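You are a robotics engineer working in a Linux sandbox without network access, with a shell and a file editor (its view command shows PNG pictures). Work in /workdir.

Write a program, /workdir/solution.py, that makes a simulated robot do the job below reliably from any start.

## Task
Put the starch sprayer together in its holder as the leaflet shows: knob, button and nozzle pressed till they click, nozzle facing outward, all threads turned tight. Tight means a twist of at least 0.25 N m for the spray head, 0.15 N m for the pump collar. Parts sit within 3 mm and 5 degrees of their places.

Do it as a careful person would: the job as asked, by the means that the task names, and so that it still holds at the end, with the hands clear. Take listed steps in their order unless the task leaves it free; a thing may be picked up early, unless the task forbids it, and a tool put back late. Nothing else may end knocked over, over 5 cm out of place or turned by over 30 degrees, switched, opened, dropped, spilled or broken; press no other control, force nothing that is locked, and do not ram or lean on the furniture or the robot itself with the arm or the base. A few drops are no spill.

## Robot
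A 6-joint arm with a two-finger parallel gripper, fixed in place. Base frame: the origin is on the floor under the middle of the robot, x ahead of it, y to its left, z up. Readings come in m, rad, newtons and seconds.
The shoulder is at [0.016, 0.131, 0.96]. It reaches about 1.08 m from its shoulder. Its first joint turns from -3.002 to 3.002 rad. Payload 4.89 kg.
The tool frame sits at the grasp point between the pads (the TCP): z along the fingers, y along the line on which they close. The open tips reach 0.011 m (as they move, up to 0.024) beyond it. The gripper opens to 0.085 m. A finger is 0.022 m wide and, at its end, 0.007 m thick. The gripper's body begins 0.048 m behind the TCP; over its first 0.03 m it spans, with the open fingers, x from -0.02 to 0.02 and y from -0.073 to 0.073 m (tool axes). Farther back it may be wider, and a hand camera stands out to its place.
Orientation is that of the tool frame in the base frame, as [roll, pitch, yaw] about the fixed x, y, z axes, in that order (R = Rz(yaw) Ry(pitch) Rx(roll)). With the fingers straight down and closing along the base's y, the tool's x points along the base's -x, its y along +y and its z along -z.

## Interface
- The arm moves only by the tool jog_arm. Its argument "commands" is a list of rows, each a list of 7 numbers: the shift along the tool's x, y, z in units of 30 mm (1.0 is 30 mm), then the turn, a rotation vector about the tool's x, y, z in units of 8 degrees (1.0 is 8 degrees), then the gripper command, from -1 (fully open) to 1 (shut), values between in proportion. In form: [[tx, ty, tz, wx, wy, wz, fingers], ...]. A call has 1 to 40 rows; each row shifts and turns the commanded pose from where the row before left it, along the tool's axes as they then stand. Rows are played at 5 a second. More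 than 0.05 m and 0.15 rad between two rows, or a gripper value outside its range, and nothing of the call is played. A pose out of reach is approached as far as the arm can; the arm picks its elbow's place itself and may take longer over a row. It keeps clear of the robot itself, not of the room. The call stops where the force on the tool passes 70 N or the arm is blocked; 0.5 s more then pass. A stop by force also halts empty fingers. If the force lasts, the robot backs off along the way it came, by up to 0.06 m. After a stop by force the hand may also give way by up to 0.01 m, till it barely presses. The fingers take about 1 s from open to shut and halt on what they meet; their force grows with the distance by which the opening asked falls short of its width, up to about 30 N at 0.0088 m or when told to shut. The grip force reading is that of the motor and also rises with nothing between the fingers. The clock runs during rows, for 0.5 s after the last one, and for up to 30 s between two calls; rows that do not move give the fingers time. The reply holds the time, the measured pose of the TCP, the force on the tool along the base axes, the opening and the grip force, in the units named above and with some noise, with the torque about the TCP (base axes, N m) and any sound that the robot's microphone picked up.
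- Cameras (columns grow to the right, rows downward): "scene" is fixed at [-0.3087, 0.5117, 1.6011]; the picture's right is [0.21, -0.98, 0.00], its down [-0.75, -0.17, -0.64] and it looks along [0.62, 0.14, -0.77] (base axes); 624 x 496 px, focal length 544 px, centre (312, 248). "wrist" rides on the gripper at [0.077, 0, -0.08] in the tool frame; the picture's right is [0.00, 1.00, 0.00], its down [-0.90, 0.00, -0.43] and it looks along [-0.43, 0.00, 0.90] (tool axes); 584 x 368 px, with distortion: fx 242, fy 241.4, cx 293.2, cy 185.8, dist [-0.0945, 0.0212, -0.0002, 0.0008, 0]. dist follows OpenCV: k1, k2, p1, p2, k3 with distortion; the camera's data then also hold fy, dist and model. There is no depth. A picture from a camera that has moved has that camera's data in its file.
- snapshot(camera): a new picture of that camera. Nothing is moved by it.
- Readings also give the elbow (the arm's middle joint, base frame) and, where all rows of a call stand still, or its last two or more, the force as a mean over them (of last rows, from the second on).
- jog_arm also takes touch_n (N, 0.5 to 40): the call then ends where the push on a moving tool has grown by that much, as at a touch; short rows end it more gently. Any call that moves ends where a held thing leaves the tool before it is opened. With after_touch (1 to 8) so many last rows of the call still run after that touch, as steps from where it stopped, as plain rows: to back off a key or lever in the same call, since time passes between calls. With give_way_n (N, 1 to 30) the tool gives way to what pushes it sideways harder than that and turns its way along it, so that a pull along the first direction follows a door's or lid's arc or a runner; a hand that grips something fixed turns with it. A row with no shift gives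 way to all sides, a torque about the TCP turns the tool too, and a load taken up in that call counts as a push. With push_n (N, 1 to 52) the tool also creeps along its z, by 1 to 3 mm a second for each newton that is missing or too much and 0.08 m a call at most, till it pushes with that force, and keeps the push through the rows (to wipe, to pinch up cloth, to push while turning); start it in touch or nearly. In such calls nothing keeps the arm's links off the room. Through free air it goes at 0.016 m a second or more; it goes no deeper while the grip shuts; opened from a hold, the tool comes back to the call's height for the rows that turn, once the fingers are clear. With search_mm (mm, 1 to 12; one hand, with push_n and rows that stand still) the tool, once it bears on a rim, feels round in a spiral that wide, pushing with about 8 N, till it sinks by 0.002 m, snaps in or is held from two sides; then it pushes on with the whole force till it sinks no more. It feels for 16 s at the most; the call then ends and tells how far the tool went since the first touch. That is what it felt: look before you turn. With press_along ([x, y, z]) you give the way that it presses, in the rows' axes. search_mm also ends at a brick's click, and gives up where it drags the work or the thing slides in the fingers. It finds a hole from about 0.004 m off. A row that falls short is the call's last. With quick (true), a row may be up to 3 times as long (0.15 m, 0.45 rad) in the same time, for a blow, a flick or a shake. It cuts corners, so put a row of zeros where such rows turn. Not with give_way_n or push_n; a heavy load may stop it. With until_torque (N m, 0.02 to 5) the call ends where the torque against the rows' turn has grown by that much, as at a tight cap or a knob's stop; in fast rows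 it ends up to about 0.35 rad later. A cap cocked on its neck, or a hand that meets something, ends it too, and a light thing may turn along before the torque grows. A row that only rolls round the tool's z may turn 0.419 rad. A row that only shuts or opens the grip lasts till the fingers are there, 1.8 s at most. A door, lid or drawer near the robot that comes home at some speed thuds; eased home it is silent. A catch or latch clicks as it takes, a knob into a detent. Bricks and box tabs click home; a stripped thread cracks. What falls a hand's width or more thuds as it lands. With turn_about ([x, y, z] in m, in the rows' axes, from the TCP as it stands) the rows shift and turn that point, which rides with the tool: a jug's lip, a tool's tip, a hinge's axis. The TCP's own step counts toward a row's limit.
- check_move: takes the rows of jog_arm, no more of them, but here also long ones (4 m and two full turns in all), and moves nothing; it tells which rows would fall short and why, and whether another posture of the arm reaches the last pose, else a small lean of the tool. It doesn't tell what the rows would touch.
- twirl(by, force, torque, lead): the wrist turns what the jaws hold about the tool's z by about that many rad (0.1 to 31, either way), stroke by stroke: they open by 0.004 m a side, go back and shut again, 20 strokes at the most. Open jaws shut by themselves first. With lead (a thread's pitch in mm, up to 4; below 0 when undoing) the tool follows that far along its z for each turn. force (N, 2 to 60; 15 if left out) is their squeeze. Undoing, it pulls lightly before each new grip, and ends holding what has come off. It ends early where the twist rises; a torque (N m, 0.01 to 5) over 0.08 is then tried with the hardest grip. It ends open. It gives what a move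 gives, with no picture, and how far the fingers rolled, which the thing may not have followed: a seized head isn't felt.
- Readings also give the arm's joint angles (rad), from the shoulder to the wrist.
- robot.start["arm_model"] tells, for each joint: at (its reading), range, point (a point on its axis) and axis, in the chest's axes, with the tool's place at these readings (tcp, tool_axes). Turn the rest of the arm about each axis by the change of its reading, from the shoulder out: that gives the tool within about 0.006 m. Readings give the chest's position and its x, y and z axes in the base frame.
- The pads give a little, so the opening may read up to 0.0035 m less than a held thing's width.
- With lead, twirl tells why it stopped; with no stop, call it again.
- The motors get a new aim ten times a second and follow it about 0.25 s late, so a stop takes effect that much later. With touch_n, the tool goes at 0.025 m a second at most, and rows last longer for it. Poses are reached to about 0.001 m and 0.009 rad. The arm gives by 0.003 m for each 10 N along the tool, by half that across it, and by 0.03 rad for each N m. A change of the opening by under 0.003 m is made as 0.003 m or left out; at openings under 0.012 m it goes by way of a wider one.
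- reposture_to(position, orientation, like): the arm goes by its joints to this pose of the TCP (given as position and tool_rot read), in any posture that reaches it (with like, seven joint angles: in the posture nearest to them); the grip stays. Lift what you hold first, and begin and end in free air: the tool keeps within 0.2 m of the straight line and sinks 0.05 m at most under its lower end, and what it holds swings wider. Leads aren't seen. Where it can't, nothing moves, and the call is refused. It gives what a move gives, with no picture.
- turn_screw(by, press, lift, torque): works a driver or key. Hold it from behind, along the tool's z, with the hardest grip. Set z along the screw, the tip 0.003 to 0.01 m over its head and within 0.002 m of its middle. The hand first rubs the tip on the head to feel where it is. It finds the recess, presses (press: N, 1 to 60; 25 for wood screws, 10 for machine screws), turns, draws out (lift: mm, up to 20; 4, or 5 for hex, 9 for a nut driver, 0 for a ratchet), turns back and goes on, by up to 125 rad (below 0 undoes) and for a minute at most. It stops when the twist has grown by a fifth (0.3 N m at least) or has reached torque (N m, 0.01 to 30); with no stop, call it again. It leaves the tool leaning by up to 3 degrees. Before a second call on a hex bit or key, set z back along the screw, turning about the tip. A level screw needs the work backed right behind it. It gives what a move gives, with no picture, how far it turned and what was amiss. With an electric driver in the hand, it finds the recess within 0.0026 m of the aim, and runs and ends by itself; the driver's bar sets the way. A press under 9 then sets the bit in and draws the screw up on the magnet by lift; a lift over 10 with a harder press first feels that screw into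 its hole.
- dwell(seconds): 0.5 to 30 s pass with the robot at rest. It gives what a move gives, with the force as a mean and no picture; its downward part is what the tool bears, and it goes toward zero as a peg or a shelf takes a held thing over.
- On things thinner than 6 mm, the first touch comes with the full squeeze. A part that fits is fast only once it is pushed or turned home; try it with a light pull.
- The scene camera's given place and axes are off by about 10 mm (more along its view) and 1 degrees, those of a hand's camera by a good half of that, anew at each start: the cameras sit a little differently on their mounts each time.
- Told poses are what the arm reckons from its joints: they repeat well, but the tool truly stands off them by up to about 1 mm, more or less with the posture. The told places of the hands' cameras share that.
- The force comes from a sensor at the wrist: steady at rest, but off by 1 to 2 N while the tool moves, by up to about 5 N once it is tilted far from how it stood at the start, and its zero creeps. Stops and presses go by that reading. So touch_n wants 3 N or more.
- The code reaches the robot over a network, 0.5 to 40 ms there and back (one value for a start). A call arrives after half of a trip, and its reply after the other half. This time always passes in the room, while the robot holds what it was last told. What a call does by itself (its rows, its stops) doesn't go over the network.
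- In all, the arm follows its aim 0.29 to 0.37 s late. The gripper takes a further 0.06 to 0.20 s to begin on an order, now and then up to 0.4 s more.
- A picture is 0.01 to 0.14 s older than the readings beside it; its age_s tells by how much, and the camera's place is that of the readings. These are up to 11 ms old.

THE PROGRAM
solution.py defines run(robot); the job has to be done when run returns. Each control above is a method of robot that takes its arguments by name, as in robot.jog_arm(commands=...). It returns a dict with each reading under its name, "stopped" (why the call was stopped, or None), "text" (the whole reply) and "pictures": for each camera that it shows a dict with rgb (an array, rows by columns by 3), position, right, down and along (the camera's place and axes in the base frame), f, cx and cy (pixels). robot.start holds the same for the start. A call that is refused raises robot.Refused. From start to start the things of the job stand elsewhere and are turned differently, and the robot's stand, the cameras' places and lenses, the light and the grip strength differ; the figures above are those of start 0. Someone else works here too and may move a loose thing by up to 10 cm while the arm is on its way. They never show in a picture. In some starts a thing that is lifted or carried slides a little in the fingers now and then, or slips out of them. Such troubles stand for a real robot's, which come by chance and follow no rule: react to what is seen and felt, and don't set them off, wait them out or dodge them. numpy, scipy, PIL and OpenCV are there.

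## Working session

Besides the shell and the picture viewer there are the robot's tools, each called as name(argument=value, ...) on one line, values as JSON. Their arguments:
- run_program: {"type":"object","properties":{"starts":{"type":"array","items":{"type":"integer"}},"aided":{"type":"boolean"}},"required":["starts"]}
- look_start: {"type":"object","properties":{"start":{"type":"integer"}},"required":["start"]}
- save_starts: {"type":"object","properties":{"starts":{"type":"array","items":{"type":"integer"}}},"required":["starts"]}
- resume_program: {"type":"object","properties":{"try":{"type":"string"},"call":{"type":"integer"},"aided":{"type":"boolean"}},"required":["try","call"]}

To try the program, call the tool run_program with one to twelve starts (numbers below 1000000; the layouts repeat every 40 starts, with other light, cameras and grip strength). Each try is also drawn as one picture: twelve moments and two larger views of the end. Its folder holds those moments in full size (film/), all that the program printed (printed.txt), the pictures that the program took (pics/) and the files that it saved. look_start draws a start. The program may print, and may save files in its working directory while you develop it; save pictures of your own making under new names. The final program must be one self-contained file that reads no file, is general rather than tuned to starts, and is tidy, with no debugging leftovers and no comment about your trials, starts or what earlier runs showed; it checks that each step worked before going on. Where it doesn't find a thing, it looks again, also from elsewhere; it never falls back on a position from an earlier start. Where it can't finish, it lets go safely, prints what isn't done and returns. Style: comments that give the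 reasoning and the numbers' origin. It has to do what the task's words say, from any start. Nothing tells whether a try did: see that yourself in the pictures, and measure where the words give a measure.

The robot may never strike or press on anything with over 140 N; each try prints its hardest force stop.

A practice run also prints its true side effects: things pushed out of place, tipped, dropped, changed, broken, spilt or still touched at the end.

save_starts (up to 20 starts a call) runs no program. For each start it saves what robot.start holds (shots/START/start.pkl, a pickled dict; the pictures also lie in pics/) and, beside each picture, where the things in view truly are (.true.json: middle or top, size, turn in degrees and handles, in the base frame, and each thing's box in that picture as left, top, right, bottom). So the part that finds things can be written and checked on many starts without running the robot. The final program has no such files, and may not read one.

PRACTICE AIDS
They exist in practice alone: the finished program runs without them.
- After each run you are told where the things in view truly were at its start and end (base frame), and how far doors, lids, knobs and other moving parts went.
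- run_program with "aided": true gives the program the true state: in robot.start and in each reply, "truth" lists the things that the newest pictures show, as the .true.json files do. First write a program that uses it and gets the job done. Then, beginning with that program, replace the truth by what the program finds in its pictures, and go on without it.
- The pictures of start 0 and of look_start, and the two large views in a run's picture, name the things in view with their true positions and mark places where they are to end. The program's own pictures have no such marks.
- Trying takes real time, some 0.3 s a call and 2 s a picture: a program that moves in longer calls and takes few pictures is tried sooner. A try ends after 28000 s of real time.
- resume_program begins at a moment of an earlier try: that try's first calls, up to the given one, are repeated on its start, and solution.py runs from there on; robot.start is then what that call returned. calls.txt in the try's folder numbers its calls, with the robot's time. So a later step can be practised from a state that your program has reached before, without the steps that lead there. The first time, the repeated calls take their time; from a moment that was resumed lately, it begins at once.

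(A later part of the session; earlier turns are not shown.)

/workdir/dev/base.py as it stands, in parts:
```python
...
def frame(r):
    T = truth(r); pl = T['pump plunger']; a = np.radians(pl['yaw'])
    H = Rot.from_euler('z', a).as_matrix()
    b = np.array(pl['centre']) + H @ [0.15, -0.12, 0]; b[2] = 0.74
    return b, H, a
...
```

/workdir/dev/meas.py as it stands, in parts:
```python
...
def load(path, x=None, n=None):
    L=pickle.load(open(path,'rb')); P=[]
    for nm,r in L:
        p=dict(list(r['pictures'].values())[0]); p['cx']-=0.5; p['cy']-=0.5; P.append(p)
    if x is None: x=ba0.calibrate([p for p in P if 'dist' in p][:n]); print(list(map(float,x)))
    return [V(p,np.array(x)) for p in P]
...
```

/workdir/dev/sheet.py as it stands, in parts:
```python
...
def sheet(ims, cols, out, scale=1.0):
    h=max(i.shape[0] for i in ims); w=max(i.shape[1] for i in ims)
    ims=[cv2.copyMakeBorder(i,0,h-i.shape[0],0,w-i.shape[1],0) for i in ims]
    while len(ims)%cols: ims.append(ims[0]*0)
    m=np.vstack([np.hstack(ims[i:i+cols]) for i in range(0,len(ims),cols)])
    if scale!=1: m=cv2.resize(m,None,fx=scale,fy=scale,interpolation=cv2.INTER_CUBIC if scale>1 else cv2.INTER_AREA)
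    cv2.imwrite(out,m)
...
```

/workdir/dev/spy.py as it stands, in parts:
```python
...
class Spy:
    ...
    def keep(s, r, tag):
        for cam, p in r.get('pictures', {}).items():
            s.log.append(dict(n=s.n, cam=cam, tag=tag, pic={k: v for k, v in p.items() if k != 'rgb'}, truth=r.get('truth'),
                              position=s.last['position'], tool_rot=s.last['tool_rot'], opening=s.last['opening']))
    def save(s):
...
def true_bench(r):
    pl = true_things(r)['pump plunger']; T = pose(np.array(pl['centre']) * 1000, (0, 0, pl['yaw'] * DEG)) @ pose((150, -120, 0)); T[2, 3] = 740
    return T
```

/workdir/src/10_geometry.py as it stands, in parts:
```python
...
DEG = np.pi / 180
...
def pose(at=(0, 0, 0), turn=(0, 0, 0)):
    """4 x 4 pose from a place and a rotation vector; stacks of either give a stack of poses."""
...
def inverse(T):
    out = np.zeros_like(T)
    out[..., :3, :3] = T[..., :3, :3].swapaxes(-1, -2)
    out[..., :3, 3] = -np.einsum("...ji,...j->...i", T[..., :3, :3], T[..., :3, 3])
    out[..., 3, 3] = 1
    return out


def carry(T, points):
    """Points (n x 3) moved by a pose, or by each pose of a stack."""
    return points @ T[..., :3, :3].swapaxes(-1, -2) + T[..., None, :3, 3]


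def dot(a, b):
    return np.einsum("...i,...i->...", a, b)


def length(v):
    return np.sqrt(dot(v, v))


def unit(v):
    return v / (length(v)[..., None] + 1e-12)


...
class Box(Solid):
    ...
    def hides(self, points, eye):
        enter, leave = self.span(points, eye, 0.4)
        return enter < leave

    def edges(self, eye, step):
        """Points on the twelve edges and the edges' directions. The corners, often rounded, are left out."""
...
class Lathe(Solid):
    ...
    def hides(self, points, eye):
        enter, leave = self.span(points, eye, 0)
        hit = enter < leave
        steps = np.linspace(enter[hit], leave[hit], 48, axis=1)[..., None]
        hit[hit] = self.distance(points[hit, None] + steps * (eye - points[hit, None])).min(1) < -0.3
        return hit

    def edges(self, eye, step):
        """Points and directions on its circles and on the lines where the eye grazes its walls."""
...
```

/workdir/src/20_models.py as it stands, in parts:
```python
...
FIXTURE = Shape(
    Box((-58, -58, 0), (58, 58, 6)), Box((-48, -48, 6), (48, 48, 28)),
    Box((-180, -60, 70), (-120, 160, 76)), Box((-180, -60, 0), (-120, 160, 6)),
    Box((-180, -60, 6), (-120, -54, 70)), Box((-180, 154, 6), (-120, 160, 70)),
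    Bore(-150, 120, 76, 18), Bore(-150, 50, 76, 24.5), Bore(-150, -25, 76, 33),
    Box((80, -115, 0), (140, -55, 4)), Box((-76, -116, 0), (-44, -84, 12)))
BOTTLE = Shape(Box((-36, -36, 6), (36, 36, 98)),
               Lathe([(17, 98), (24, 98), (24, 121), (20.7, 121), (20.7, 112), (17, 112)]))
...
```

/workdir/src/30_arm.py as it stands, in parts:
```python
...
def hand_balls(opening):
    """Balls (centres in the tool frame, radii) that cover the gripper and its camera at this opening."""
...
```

run_program(starts=[45,56,50,53,54,65,68,78], aided=true)

```text
start 45: the program ran to its end; ended at 37 s after 27 calls; force stops 0; side effects: none; picture: runs/016_start45/film.png
truly, at the start (base frame, m): dip tube middle [0.546, 0.63, 0.791], turned -50.0 degrees; sealing ring middle [0.622, 0.262, 0.756], turned -45.0 degrees; pump barrel middle [0.345, 0.496, 0.785], turned -98.0 degrees; pump plunger middle [0.583, 0.59, 0.8], turned -45.0 degrees; spray head middle [0.714, 0.503, 0.765], turned -56.0 degrees; pump collar middle [0.824, 0.232, 0.749], turned 174.0 degrees; pump knob middle [0.501, 0.188, 0.75], turned -40.0 degrees; spray nozzle middle [0.489, 0.31, 0.75], turned -141.0 degrees; brown lead middle [0.335, 0.66, 0.743]; yellow lead middle [0.246, 0.749, 0.743]; brown plug middle [0.41, 0.687, 0.746], turned -45.0 degrees; brown plug middle [0.362, 0.735, 0.746], turned -45.0 degrees; blue plug middle [0.457, 0.64, 0.746], turned -45.0 degrees; yellow plug middle [0.322, 0.775, 0.746], turned -45.0 degrees; yellow plug middle [0.273, 0.824, 0.746], turned -45.0 degrees
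truly, at the end (base frame, m): dip tube middle [0.546, 0.63, 0.791], turned -50.0 degrees; sealing ring middle [0.622, 0.262, 0.756], turned -45.0 degrees; pump barrel middle [0.345, 0.496, 0.785], turned -98.0 degrees; pump plunger middle [0.583, 0.59, 0.8], turned -45.0 degrees; spray head middle [0.714, 0.503, 0.765], turned -56.0 degrees; pump collar middle [0.824, 0.232, 0.749], turned 174.0 degrees; pump knob middle [0.501, 0.188, 0.75], turned -40.0 degrees; spray nozzle middle [0.489, 0.31, 0.75], turned -141.0 degrees; starch bottle middle [0.605, 0.4, 0.803], turned -45.0 degrees; blue plug middle [0.457, 0.64, 0.746], turned -45.0 degrees; leaflet middle [0.844, 0.611, 0.873], turned -45.0 degrees; brown plug middle [0.41, 0.687, 0.746], turned -45.0 degrees; brown lead middle [0.335, 0.66, 0.743]

start 56: the program ran to its end; ended at 35 s after 27 calls; force stops 0; side effects: none; picture: runs/016_start56/film.png
truly, at the start (base frame, m): dip tube middle [0.631, 0.25, 0.791], turned -87.0 degrees; sealing ring middle [0.728, 0.226, 0.756], turned -45.0 degrees; pump barrel middle [0.65, 0.614, 0.785], turned 45.0 degrees; pump plunger middle [0.689, 0.555, 0.8], turned -45.0 degrees; spray head middle [0.827, 0.307, 0.765], turned -125.0 degrees; pump collar middle [1.023, 0.293, 0.749], turned -110.0 degrees; pump knob middle [0.794, 0.479, 0.75], turned -6.0 degrees; thumb button middle [0.751, 0.123, 0.749], turned -44.0 degrees; spray nozzle middle [0.601, 0.398, 0.75], turned 39.0 degrees; starch bottle middle [0.711, 0.364, 0.803], turned -45.0 degrees
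truly, at the end (base frame, m): dip tube middle [0.631, 0.25, 0.791], turned -87.0 degrees; sealing ring middle [0.728, 0.226, 0.756], turned -45.0 degrees; pump barrel middle [0.65, 0.614, 0.785], turned 45.0 degrees; pump plunger middle [0.689, 0.555, 0.8], turned -45.0 degrees; spray head middle [0.827, 0.307, 0.765], turned -125.0 degrees; pump collar middle [1.023, 0.293, 0.749], turned -110.0 degrees; pump knob middle [0.794, 0.479, 0.75], turned -6.0 degrees; thumb button middle [0.751, 0.123, 0.749], turned -44.0 degrees; spray nozzle middle [0.601, 0.398, 0.75], turned 39.0 degrees; starch bottle middle [0.711, 0.364, 0.803], turned -45.0 degrees; blue plug middle [0.563, 0.605, 0.746], turned -45.0 degrees; leaflet middle [0.93, 0.578, 0.873], turned -46.0 degrees; brown plug middle [0.516, 0.652, 0.746], turned -45.0 degrees; brown lead middle [0.441, 0.625, 0.743]

start 50: the program ran to its end; ended at 37 s after 27 calls; force stops 0; side effects: none; picture: runs/016_start50/film.png
truly, at the start (base frame, m): dip tube middle [0.382, 0.547, 0.791], turned -137.0 degrees; sealing ring middle [0.405, 0.625, 0.756], turned 0.0 degrees; pump barrel middle [0.375, 0.809, 0.785], turned 53.0 degrees; pump plunger middle [0.145, 0.83, 0.8], turned 0.0 degrees; spray head middle [0.485, 0.846, 0.765], turned -51.0 degrees; pump collar middle [0.499, 0.611, 0.749], turned 44.0 degrees; pump knob middle [0.128, 0.587, 0.75], turned 140.0 degrees; thumb button middle [0.019, 0.688, 0.749], turned 132.0 degrees; spray nozzle middle [0.549, 0.736, 0.75], turned -153.0 degrees; starch bottle middle [0.295, 0.71, 0.803], turned 0.0 degrees
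truly, at the end (base frame, m): dip tube middle [0.382, 0.547, 0.791], turned -137.0 degrees; sealing ring middle [0.405, 0.625, 0.756], turned 0.0 degrees; pump barrel middle [0.375, 0.809, 0.785], turned 53.0 degrees; pump plunger middle [0.145, 0.83, 0.8], turned 0.0 degrees; spray head middle [0.485, 0.846, 0.765], turned -51.0 degrees; pump collar middle [0.499, 0.611, 0.749], turned 44.0 degrees; pump knob middle [0.128, 0.587, 0.75], turned 140.0 degrees; thumb button middle [0.019, 0.688, 0.749], turned 132.0 degrees; spray nozzle middle [0.549, 0.736, 0.75], turned -153.0 degrees; starch bottle middle [0.295, 0.71, 0.803], turned 0.0 degrees; blue plug middle [0.02, 0.776, 0.746], turned 0.0 degrees; leaflet middle [0.315, 1.029, 0.873], turned 0.0 degrees; brown plug middle [-0.046, 0.776, 0.746], turned 0.0 degrees; brown lead middle [-0.08, 0.703, 0.743]

start 53: the program ran to its end; ended at 35 s after 27 calls; force stops 0; side effects: none; picture: runs/016_start53/film.png
truly, at the start (base frame, m): dip tube middle [0.443, 0.425, 0.791], turned -127.0 degrees; sealing ring middle [0.702, 0.196, 0.756], turned -46.0 degrees; pump barrel middle [0.58, 0.513, 0.785], turned 3.0 degrees; pump plunger middle [0.654, 0.52, 0.8], turned -45.0 degrees; spray head middle [0.72, 0.408, 0.765], turned 135.0 degrees; pump collar middle [0.86, 0.304, 0.749], turned -16.0 degrees; pump knob middle [0.569, 0.152, 0.75], turned 120.0 degrees; thumb button middle [0.772, 0.197, 0.749], turned -126.0 degrees; spray nozzle middle [0.569, 0.255, 0.75], turned 155.0 degrees; starch bottle middle [0.675, 0.329, 0.803], turned -45.0 degrees
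truly, at the end (base frame, m): dip tube middle [0.443, 0.425, 0.791], turned -127.0 degrees; sealing ring middle [0.702, 0.196, 0.756], turned -46.0 degrees; pump barrel middle [0.58, 0.513, 0.785], turned 3.0 degrees; pump plunger middle [0.654, 0.52, 0.8], turned -45.0 degrees; spray head middle [0.72, 0.408, 0.765], turned 135.0 degrees; pump collar middle [0.86, 0.304, 0.749], turned -16.0 degrees; pump knob middle [0.569, 0.152, 0.75], turned 120.0 degrees; thumb button middle [0.772, 0.197, 0.749], turned -126.0 degrees; spray nozzle middle [0.569, 0.255, 0.75], turned 155.0 degrees; starch bottle middle [0.675, 0.329, 0.803], turned -45.0 degrees; leaflet middle [0.886, 0.509, 0.873], turned -46.0 degrees; blue plug middle [0.527, 0.57, 0.746], turned -45.0 degrees; brown plug middle [0.481, 0.616, 0.746], turned -45.0 degrees; brown lead middle [0.405, 0.589, 0.743]

start 54: the program ran to its end; ended at 38 s after 27 calls; force stops 0; side effects: none; picture: runs/016_start54/film.png
truly, at the start (base frame, m): dip tube middle [0.437, 0.326, 0.791], turned -138.0 degrees; sealing ring middle [0.622, 0.262, 0.756], turned -45.0 degrees; pump barrel middle [0.529, 0.291, 0.785], turned 36.0 degrees; pump plunger middle [0.583, 0.59, 0.8], turned -45.0 degrees; spray head middle [0.697, 0.492, 0.765], turned 78.0 degrees; pump collar middle [0.525, 0.438, 0.749], turned 129.0 degrees; pump knob middle [0.779, 0.288, 0.75], turned 34.0 degrees; thumb button middle [0.398, 0.538, 0.749], turned 139.0 degrees; spray nozzle middle [0.391, 0.455, 0.75], turned 161.0 degrees; brown lead middle [0.335, 0.66, 0.743]
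truly, at the end (base frame, m): dip tube middle [0.437, 0.326, 0.791], turned -138.0 degrees; sealing ring middle [0.622, 0.262, 0.756], turned -45.0 degrees; pump barrel middle [0.529, 0.291, 0.785], turned 36.0 degrees; pump plunger middle [0.583, 0.59, 0.8], turned -45.0 degrees; spray head middle [0.697, 0.492, 0.765], turned 78.0 degrees; pump collar middle [0.525, 0.438, 0.749], turned 129.0 degrees; pump knob middle [0.779, 0.288, 0.75], turned 34.0 degrees; thumb button middle [0.398, 0.538, 0.749], turned 139.0 degrees; spray nozzle middle [0.391, 0.455, 0.75], turned 161.0 degrees; starch bottle middle [0.605, 0.4, 0.803], turned -45.0 degrees; blue plug middle [0.457, 0.64, 0.746], turned -45.0 degrees; leaflet middle [0.844, 0.611, 0.873], turned -45.0 degrees; brown plug middle [0.41, 0.687, 0.746], turned -45.0 degrees; brown lead middle [0.335, 0.66, 0.743]

start 65: the program ran to its end; ended at 37 s after 27 calls; force stops 0; side effects: none; picture: runs/016_start65/film.png
truly, at the start (base frame, m): dip tube middle [0.524, 0.479, 0.791], turned -12.0 degrees; sealing ring middle [0.658, 0.156, 0.756], turned -45.0 degrees; pump barrel middle [0.476, 0.236, 0.785], turned 149.0 degrees; pump plunger middle [0.619, 0.485, 0.8], turned -45.0 degrees; spray head middle [0.785, 0.337, 0.765], turned 149.0 degrees; pump collar middle [0.891, 0.235, 0.749], turned 107.0 degrees; pump knob middle [0.534, 0.144, 0.75], turned -72.0 degrees; thumb button middle [0.601, 0.581, 0.749], turned -15.0 degrees; spray nozzle middle [0.711, 0.463, 0.75], turned 104.0 degrees; starch bottle middle [0.64, 0.294, 0.803], turned -45.0 degrees; blue plug middle [0.492, 0.535, 0.746], turned -45.0 degrees; brown plug middle [0.445, 0.581, 0.746],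 turned -45.0 degrees; brown lead middle [0.37, 0.554, 0.743]; leaflet middle [0.879, 0.505, 0.873], turned -45.0 degrees
truly, at the end (base frame, m): dip tube middle [0.524, 0.479, 0.791], turned -12.0 degrees; sealing ring middle [0.658, 0.156, 0.756], turned -45.0 degrees; pump barrel middle [0.476, 0.236, 0.785], turned 149.0 degrees; pump plunger middle [0.619, 0.485, 0.8], turned -45.0 degrees; spray head middle [0.785, 0.337, 0.765], turned 149.0 degrees; pump collar middle [0.891, 0.235, 0.749], turned 107.0 degrees; pump knob middle [0.534, 0.144, 0.75], turned -72.0 degrees; thumb button middle [0.601, 0.581, 0.749], turned -15.0 degrees; spray nozzle middle [0.711, 0.463, 0.75], turned 104.0 degrees; starch bottle middle [0.64, 0.294, 0.803], turned -45.0 degrees; blue plug middle [0.492, 0.535, 0.746], turned -45.0 degrees; leaflet middle [0.879, 0.505, 0.873], turned -45.0 degrees; brown plug middle [0.445, 0.581, 0.746], turned -45.0 degrees; brown lead middle [0.37, 0.554, 0.743]

start 68: the program ran to its end; ended at 37 s after 27 calls; force stops 0; side effects: none; picture: runs/016_start68/film.png
truly, at the start (base frame, m): dip tube middle [0.222, 0.458, 0.791], turned -118.0 degrees; sealing ring middle [0.305, 0.575, 0.756], turned 0.0 degrees; pump barrel middle [0.342, 0.492, 0.785], turned -65.0 degrees; pump plunger middle [0.045, 0.78, 0.8], turned 0.0 degrees; spray head middle [0.188, 0.78, 0.765], turned -23.0 degrees; pump collar middle [0.413, 0.707, 0.749], turned -96.0 degrees; pump knob middle [0.341, 0.643, 0.75], turned 150.0 degrees; thumb button middle [0.025, 0.86, 0.749], turned -100.0 degrees; spray nozzle middle [0.166, 0.523, 0.75], turned -73.0 degrees
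truly, at the end (base frame, m): dip tube middle [0.222, 0.458, 0.791], turned -118.0 degrees; sealing ring middle [0.305, 0.575, 0.756], turned 0.0 degrees; pump barrel middle [0.342, 0.492, 0.785], turned -65.0 degrees; pump plunger middle [0.045, 0.78, 0.8], turned 0.0 degrees; spray head middle [0.188, 0.78, 0.765], turned -23.0 degrees; pump collar middle [0.413, 0.707, 0.749], turned -96.0 degrees; pump knob middle [0.341, 0.643, 0.75], turned 150.0 degrees; thumb button middle [0.025, 0.86, 0.749], turned -100.0 degrees; spray nozzle middle [0.166, 0.523, 0.75], turned -73.0 degrees; starch bottle middle [0.195, 0.66, 0.803], turned 0.0 degrees; blue plug middle [-0.08, 0.726, 0.746], turned 0.0 degrees; leaflet middle [0.215, 0.979, 0.873], turned 0.0 degrees; brown plug middle [-0.146, 0.726, 0.746], turned 0.0 degrees; brown lead middle [-0.18, 0.653, 0.743]

start 78: the program ran to its end; ended at 37 s after 27 calls; force stops 0; side effects: none; picture: runs/016_start78/film.png
truly, at the start (base frame, m): dip tube middle [0.108, 0.66, 0.791], turned -111.0 degrees; sealing ring middle [0.457, 0.621, 0.756], turned -1.0 degrees; pump barrel middle [0.268, 0.665, 0.785], turned 120.0 degrees; pump plunger middle [0.195, 0.83, 0.8], turned 0.0 degrees; spray head middle [0.455, 0.841, 0.765], turned 17.0 degrees; pump collar middle [0.337, 0.567, 0.749], turned -16.0 degrees; pump knob middle [0.583, 0.757, 0.75], turned 31.0 degrees; thumb button middle [0.336, 0.778, 0.749], turned -6.0 degrees; spray nozzle middle [0.539, 0.473, 0.75], turned 162.0 degrees; yellow lead middle [-0.155, 0.704, 0.743]; brown lead middle [-0.03, 0.703, 0.743]; yellow plug middle [-0.121, 0.776, 0.746], turned 0.0 degrees; brown plug middle [-0.064, 0.776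, 0.746], turned 0.0 degrees; yellow plug middle [-0.189, 0.776, 0.746], turned 0.0 degrees; brown plug middle [0.004, 0.776, 0.746], turned 0.0 degrees
truly, at the end (base frame, m): dip tube middle [0.108, 0.66, 0.791], turned -111.0 degrees; sealing ring middle [0.457, 0.621, 0.756], turned -1.0 degrees; pump barrel middle [0.268, 0.665, 0.785], turned 120.0 degrees; spray head middle [0.455, 0.841, 0.765], turned 17.0 degrees; pump collar middle [0.337, 0.567, 0.749], turned -16.0 degrees; pump knob middle [0.583, 0.757, 0.75], turned 31.0 degrees; spray nozzle middle [0.539, 0.473, 0.75], turned 162.0 degrees; starch bottle middle [0.345, 0.71, 0.803], turned 0.0 degrees; leaflet middle [0.365, 1.029, 0.873], turned 0.0 degrees; brown plug middle [0.004, 0.776, 0.746], turned 0.0 degrees; brown lead middle [-0.03, 0.703, 0.743]
```

```bash
cd /workdir; cat > src/40_vision.py <<'E'


# ---------------------------------------------------------------- pictures

def camera_pose(picture):
    """The camera's told pose in the base frame."""
    axes = np.column_stack([picture["right"], picture["down"], picture["along"]])
    return pose(1000 * np.array(picture["position"]), Rotation.from_matrix(axes).as_rotvec())


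def lens(picture):
    """Camera matrix and distortion. The told centre counts from a pixel's corner, OpenCV from its middle."""
    matrix = np.array([[picture["f"], 0, picture["cx"] - 0.5],
                       [0, picture.get("fy", picture["f"]), picture["cy"] - 0.5], [0, 0, 1]])
    return matrix, np.array(picture.get("dist", np.zeros(5)), float)


def calibrate(pictures):
    """How the hand camera truly sits on its mount (it is off by up to 10 mm), as a pose in its told axes.

    The two sight lines to a feature seen from two places must meet; the mount error is what makes them."""
    sift, matcher = cv2.SIFT_create(contrastThreshold=0.02, enable_precise_upscale=True), cv2.BFMatcher()
    rays, marks = [], []
    for picture in pictures:
        spots, mark = sift.detectAndCompute(cv2.cvtColor(picture["rgb"], cv2.COLOR_RGB2GRAY), None)
        small = [k for k, spot in enumerate(spots) if spot.size < 8]  # big blobs shift with the viewpoint
        flat = cv2.undistortPointsIter(np.float64([[spots[k].pt] for k in small]), *lens(picture), None, None,
                                       (cv2.TERM_CRITERIA_COUNT, 30, 0))[:, 0]
        rays.append(np.column_stack([flat, np.ones(len(flat))]))
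        marks.append(mark[small])
    matches = [(i, j, *rays[i][best.queryIdx], *rays[j][best.trainIdx])
               for i in range(len(pictures)) for j in range(i)
               for best, second in matcher.knnMatch(marks[i], marks[j], k=2) if best.distance < 0.75 * second.distance]
    matches = np.array(matches)
    matches = matches[length(matches[:, 2:5] - matches[:, 5:]) > 0.02]  # the fingers stand still in the picture
    told = np.array([camera_pose(picture) for picture in pictures])

    def misses(error, matches):
        cameras = told @ pose(error[:3], error[3:] * DEG)
        a, b = cameras[np.int32(matches[:, 0])], cameras[np.int32(matches[:, 1])]
        ray_a, ray_b = dot(a[:, :3, :3], matches[:, None, 2:5]), dot(b[:, :3, :3], matches[:, None, 5:])
        line_a, line_b = np.cross(b[:, :3, 3] - a[:, :3, 3], ray_b), np.cross(b[:, :3, 3] - a[:, :3, 3], ray_a)
        slopes = [dot(line, camera[:, :3, k]) for line, camera in ((line_a, a), (line_b, b)) for k in (0, 1)]
        return pictures[0]["f"] * dot(line_b, ray_b) / np.linalg.norm(slopes, axis=0)

    error = np.zeros(6)
    for limit, scale in ((15, 2), (3, 0.5), (1.2, 0.3)):  # pixels; false matches drop out as the fit sharpens
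        kept = matches[np.abs(misses(error, matches)) < limit]
        error = least_squares(misses, error, args=(kept,), loss="cauchy", f_scale=scale).x
    return pose(error[:3], error[3:] * DEG), len(kept)


class View:
    """A picture with its camera's pose in the bench frame and, for the hand camera, the fingers that it shows."""

    def __init__(self, picture, camera, fingers=None, gain=1.0):
        self.camera, self.eye, self.fingers = camera, camera[:3, 3], fingers
        self.matrix, self.distortion = lens(picture)
        self.rgb = cv2.GaussianBlur(np.float32(picture["rgb"]), (0, 0), 0.7) * np.float32(gain)
        self.height, self.width = self.rgb.shape[:2]
        # Edges as a doubled-angle field on a twice finer grid, measured against the local brightness,
        # so that an edge counts as much in a shadow as in the light.
        fine = cv2.resize(self.rgb, None, fx=2, fy=2, interpolation=cv2.INTER_CUBIC)
        level = fine.mean(2, keepdims=True) + 30
        gx, gy = (cv2.Sobel(fine, cv2.CV_32F, k, 1 - k) / (4 * level) for k in (1, 0))
        self.field = np.dstack([dot(gx, gx) - dot(gy, gy), 2 * dot(gx, gy)])
        capped = self.field / (length(self.field)[..., None] + 0.04 ** 2)
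        self.soft_field = cv2.GaussianBlur(cv2.resize(capped, (self.width, self.height), interpolation=cv2.INTER_AREA),
                                           (0, 0), 1.2)

    def project(self, points):
        """Pixels of points; those behind the camera land outside the picture."""
        own = (points - self.eye) @ self.camera[:3, :3]
        depth = np.maximum(own[..., 2], 1e-3)
        x, y = np.clip(own[..., 0] / depth, -9, 9), np.clip(own[..., 1] / depth, -9, 9)
        k1, k2, p1, p2 = self.distortion[:4]
        r2 = x * x + y * y
        bulge = 1 + r2 * (k1 + r2 * k2)
        bent = np.stack([x * bulge + 2 * p1 * x * y + p2 * (r2 + 2 * x * x),
                         y * bulge + 2 * p2 * x * y + p1 * (r2 + 2 * y * y)], -1)
        return bent * np.diag(self.matrix)[:2] + self.matrix[:2, 2]

    def framed(self, pixels, border=3):
        return np.all((pixels > border) & (pixels < np.array([self.width, self.height]) - 1 - border), -1)

    def read(self, image, pixels):
        cell = np.int32(pixels.clip(0, (self.width - 1, self.height - 1)) + 0.5)
        return image[cell[..., 1], cell[..., 0]]

    def sees(self, points, things):
        """Which points lie in the picture with neither the fingers nor one of the things before them."""
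        seen = self.framed(self.project(points))
        if self.fingers is not None:
            centres, radii = self.fingers
            way = points[seen] - self.eye
            ahead = unit(way) @ (centres - self.eye).T
            aside = dot(centres - self.eye, centres - self.eye) - ahead ** 2
            seen[seen] = ~np.any((aside < (radii + 1.5) ** 2) & (ahead < length(way)[:, None] + 2), 1)
        for shape, T in things:
            seen[seen] = ~shape.hides(T, points[seen], self.eye)
        return seen

    def normals(self, points, ways):
        """Pixels of edge points and the unit normals of their edges in the picture."""
        pixels = self.project(points)
        run = unit(self.project(points + 0.1 * ways) - pixels)
        return pixels, np.stack([run[..., 1], -run[..., 0]], -1)

    def edge_near(self, pixels, normals, reach):
        """How far along its normal each pixel has an edge of its own direction, and how clear that is (0 to 1)."""
        offsets = np.arange(-np.ceil(2.5 * reach) - 0.5, np.ceil(2.5 * reach) + 1, 0.5)
        spots = np.float32(2 * (pixels[:, None] + offsets[:, None] * normals[:, None]) + 0.5)
        field = cv2.remap(self.field, spots, None, cv2.INTER_LINEAR)
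        strength = np.sqrt(dot(field, doubled(normals)[:, None]).clip(min=0))
        before, here, after = strength[:, :-2], strength[:, 1:-1], strength[:, 2:]
        clear = here ** 2 / (here ** 2 + 0.03 ** 2) * ((here > before) & (here >= after))
        offset = offsets[1:-1] + 0.25 * (after - before) / np.maximum(2 * here - before - after, 1e-9)
        best = np.argmax(clear * here ** 0.3 * np.exp(-0.5 * (offset / reach) ** 2), 1)[:, None]
        clear = np.take_along_axis(clear, best, 1)[:, 0]
        return np.take_along_axis(offset, best, 1)[:, 0] * (clear > 0), clear


def doubled(normals):
    return np.stack([normals[..., 0] ** 2 - normals[..., 1] ** 2, 2 * normals[..., 0] * normals[..., 1]], -1)


def rough_match(shape, poses, view, step):
    """For many poses at once, how well the shape's edges run along the picture's, to about two pixels.
    Clutter and hidden edges average to nothing."""
    pixels, normals = view.normals(*shape.edges(poses, view.eye, step))
    return np.mean(dot(view.read(view.soft_field, pixels), doubled(normals)) * view.framed(pixels), -1)


def shown_edges(shape, T, view, things):
    step = np.clip(length(shape.high - shape.low) / 30, 1.5, 5)
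    points, ways = shape.edges(T, view.eye, step)
    seen = view.sees(points, [(shape, T)] + things)
    return points[seen], ways[seen]


def fit(shape, start, views, things, slack, reaches=(4, 3, 2, 1.5, 1, 1, 0.7), axes=np.eye(4)):
    """The pose near `start` that lays the shape's visible edges on those of the views.

    `slack` says how far it may plausibly stray: mm along and degrees about the three `axes`."""
    T, change = start, np.zeros(6)
    pivot = pose(carry(start, shape.middle[None])[0]) @ pose(-axes[:3, 3]) @ axes
    for reach in reaches:
        slopes, offsets, clears = [np.zeros((0, 6))], [[]], [[]]
        for view in views:
            points, ways = shown_edges(shape, T, view, things)
            if len(points):
                pixels, normals = view.normals(points, ways)
                push = np.column_stack([dot(view.project(points + 0.1 * k) - pixels, normals) / 0.1
                                        for k in axes[:3, :3].T])
                slopes.append(np.hstack([push, np.cross(carry(inverse(pivot), points) - change[:3], push) * DEG]))
                offset, clear = view.edge_near(pixels, normals, reach)
                offsets.append(offset)
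                clears.append(clear)
        slope, offset, clear = np.vstack(slopes), np.concatenate(offsets), np.concatenate(clears)
        step, stiffness = np.zeros(6), 1 / np.square(slack)
        for _ in range(4):
            weight = clear / (1 + ((offset - slope @ step) / (0.6 * reach)) ** 2) ** 2 / reach ** 2 / 2
            step = np.linalg.solve(slope.T * weight @ slope + np.diag(stiffness),
                                   slope.T * weight @ offset - stiffness * change)
        change += step
        T = pivot @ pose(change[:3], change[3:] * DEG) @ inverse(pivot) @ start
    return T


def edge_support(shape, T, views, things):
    """The share of the shape's visible edges that the views confirm, and how many points that rests on."""
    marks = [[]]
    for view in views:
        points, ways = shown_edges(shape, T, view, things)
        if len(points):
            offset, clear = view.edge_near(*view.normals(points, ways), 0.8)
            marks.append(clear * np.exp(-0.5 * (offset / 0.8) ** 2))
    marks = np.concatenate(marks)
    return marks.sum() / (len(marks) + 10), len(marks)
E
cat > dev/off.py <<'E'
"""offline helpers: load the sources and a run's pictures"""
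import glob, pickle, json, time, sys, os
for _f in sorted(glob.glob('/workdir/src/*.py')): exec(compile(open(_f).read(), _f, 'exec'))
exec(open('/workdir/dev/spy.py').read())
sys.path.insert(0, '/workdir/dev'); from sheet import sheet
np.set_printoptions(suppress=True, precision=2, linewidth=170)
I4 = np.eye(4)
def load_log(run):
    L = pickle.load(open(f'{run}/log.pkl', 'rb'))
    for e in L:
        e['pic']['rgb'] = cv2.imread(f"{run}/pics/{e['n']:03d}_{e['cam']}.png")[:, :, ::-1].copy()
        e['told'] = pose(1000 * np.array(e['position']), Rotation.from_euler('xyz', e['tool_rot']).as_rotvec())
    return L
def mk_view(e, bench, mount, gain=1.0):
    if e['cam'] == 'scene': return View(e['pic'], inverse(bench) @ camera_pose(e['pic']))
    c, r = hand_balls(1000 * e['opening']); k = c[:, 2] > -60
    return View(e['pic'], inverse(bench) @ camera_pose(e['pic']) @ mount, (carry(inverse(bench) @ e['told'], c[k]), r[k]), gain)
def vec(T): return np.r_[T[:3, 3], Rotation.from_matrix(T[:3, :3]).as_rotvec() / DEG]
def overlay(view, items, things=(), centre=None, half=None, px=500, label='', step=1.5, col=(0, 255, 255)):
    im = np.uint8(view.rgb.clip(0, 255))[:, :, ::-1].copy()
    if centre is None: s = px / view.width; M = np.array([[s, 0, (s-1)/2], [0, s, (s-1)/2]]); size = (px, int(view.height * s))
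    else:
        c = view.project(np.array(centre, float)); hp = half * view.matrix[0, 0] / length(centre - view.eye); s = px / (2 * hp)
        M = np.array([[s, 0, px / 2 - s * c[0]], [0, s, px / 2 - s * c[1]]]); size = (px, px)
    im = cv2.warpAffine(im, M, size, flags=cv2.INTER_CUBIC)
    for shape, T in items:
        P, _ = shape.edges(T, view.eye, step); P = P[view.sees(P, [(shape, T)] + [t for t in things if t[0] is not shape])]
        for q in view.project(P) * s + M[:, 2]: cv2.circle(im, (int(q[0] * 16), int(q[1] * 16)), 10, col, -1, cv2.LINE_AA, 4)
    cv2.putText(im, label, (5, 15), 0, 0.5, (0, 255, 0), 1)
    return im
E
cat > tmp/t3.py <<'E'
exec(open('dev/off.py').read())
C={}
for run in sorted(glob.glob('runs/016_*')):
    L=load_log(run); W=[e for e in L if e['tag']=='survey']; t=time.time()
    mount,n=calibrate([e['pic'] for e in W]); t1=time.time()-t
    m2,n2=calibrate([e['pic'] for e in W[::2]]); m3,n3=calibrate([e['pic'] for e in W[1::2]])
    b=true_bench(L[0]); V=[mk_view(e,b,mount) for e in W]; t=time.time()
    T=fit(FIXTURE,I4,V,[(BOTTLE,I4)],(10,10,10,1,1,3))
    print(run[-7:],n,'%.1fs'%t1,vec(mount),'halves',(vec(m2)-vec(mount))[:3],(vec(m3)-vec(mount))[:3],'fix',vec(T),np.round(edge_support(FIXTURE,T,V,[(BOTTLE,I4)]),2),'%.1fs'%(time.time()-t))
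    C[run]=(mount,b@T)
pickle.dump(C,open('tmp/cal16.pkl','wb'))
E
python tmp/t3.py
```

```text
[ WARN:0@0.352] global loadsave.cpp:275 findDecoder imread_('runs/016_start45/pics/006_wrist.png'): can't open/read file: check file path/integrity
Traceback (most recent call last):
  File "/workdir/tmp/t3.py", line 4, in <module>
    L=load_log(run); W=[e for e in L if e['tag']=='survey']; t=time.time()
  File "<string>", line 11, in load_log
TypeError: 'NoneType' object is not subscriptable
```

```bash
cd /workdir; ls runs/016_start45/pics | grep png | tr '\n' ' '; head -12 runs/016_start45/calls.txt | cut -c1-150
```

```text
000_scene.png 000_wrist.png 003_wrist.png 007_wrist.png 011_wrist.png 014_wrist.png 018_wrist.png 021_wrist.png 025_wrist.png 029_wrist.png 032_wrist.png 1 3.5 s jog_arm
2 4.3 s jog_arm
3 4.3 s snapshot
4 6.3 s jog_arm
5 7.2 s jog_arm
6 7.2 s snapshot
7 11.1 s jog_arm
8 11.9 s jog_arm
9 11.9 s snapshot
10 13.7 s jog_arm
11 14.5 s jog_arm
12 14.5 s snapshot
```

```bash
cd /workdir; python - <<'E'
s=open('dev/off.py').read()
s=s.replace("""    for e in L:
        e['pic']['rgb'] = cv2.imread(f"{run}/pics/{e['n']:03d}_{e['cam']}.png")[:, :, ::-1].copy()
""","""    files = {c: sorted(glob.glob(f'{run}/pics/*_{c}.png'), key=lambda f: int(os.path.basename(f).split('_')[0])) for c in ('wrist', 'scene')}
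    for e in L:
        e['pic']['rgb'] = cv2.imread(files[e['cam']].pop(0))[:, :, ::-1].copy()
""")
open('dev/off.py','w').write(s)
E
python tmp/t3.py
```

```text
start45 516 0.9s [-6.1  -2.98 -3.99 -0.55 -0.29  0.2 ] halves [ 5.33 -2.25 -3.65] [-1.21  0.48 -0.19] fix [ 0.39  0.52 -0.44 -0.1  -0.38  0.09] [   0.64 4962.  ] 0.5s
start50 599 0.8s [ 1.2   1.13 -4.37 -0.64 -0.26  0.23] halves [-2.21 -0.35  0.51] [-0.21  0.56  0.45] fix [ 0.91 -1.13 -0.77 -0.26 -0.11  0.05] [   0.63 4877.  ] 0.4s
start53 744 0.6s [-4.97  0.45  5.1  -0.2   0.36  0.52] halves [ 0.36 -0.94 -2.48] [ 0.41 -0.22  0.34] fix [ 0.75  0.56 -1.07 -0.05 -0.08 -0.09] [   0.58 4836.  ] 0.4s
start54 635 0.8s [-1.43  0.61  2.96  0.41 -0.2  -0.16] halves [ 0.6  -1.48 -0.75] [-0.29  0.72 -0.37] fix [ 0.1   0.55 -1.82 -0.27  0.02 -0.11] [   0.63 4833.  ] 0.4s
start56 650 0.7s [ 2.58  1.04 -3.1   0.28  0.38 -0.42] halves [-3.07  1.44  5.12] [ 0.08  0.53 -0.09] fix [ 0.03  0.1  -1.16 -0.15 -0.15  0.02] [   0.63 4804.  ] 0.4s
start65 758 0.4s [ 0.9  -0.33 -4.17  0.54  0.51  0.02] halves [ 0.48 -0.74 -0.43] [-0.12  1.6  -0.86] fix [ 0.13 -0.93 -1.26 -0.21 -0.14  0.06] [   0.61 4859.  ] 0.3s
start68 667 0.6s [-4.19  1.63 -3.13 -0.52  0.15 -0.26] halves [ 0.27 -2.08  0.02] [-0.26 -0.89 -0.02] fix [ 0.29  1.09 -0.4  -0.12 -0.24  0.19] [   0.64 4919.  ] 0.4s
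start78 320 0.4s [ -0.87  -2.83 -11.17  -0.42  -0.35  -0.54] halves [-4.41  0.08  6.49] [-0.51  1.51  0.26] fix [ 0.66 -0.2  -0.59 -0.2  -0.17  0.02] [   0.65 4995.  ] 0.4s
```

```bash
cd /workdir; cat > tmp/t4.py <<'E'
exec(open('dev/off.py').read())
C=pickle.load(open('tmp/cal16.pkl','rb')); run='runs/016_start65'
L=load_log(run); W=[e for e in L if e['tag']=='survey']; mount,b=C[run]; V=[mk_view(e,b,mount) for e in W]
th=[(FIXTURE,I4),(BOTTLE,I4)]
ims=[overlay(V[i],th,th,np.array(c),h,620,str(i),2.5) for i,c,h in [(7,(0,0,70),95),(8,(0,0,70),95),(6,(0,0,70),95),(0,(-150,0,40),110),(7,(-150,60,40),140),(3,(110,-85,10),55)]]
sheet(ims,3,'tmp/a.png')
E
python tmp/t4.py
```

```text
(no output)
```

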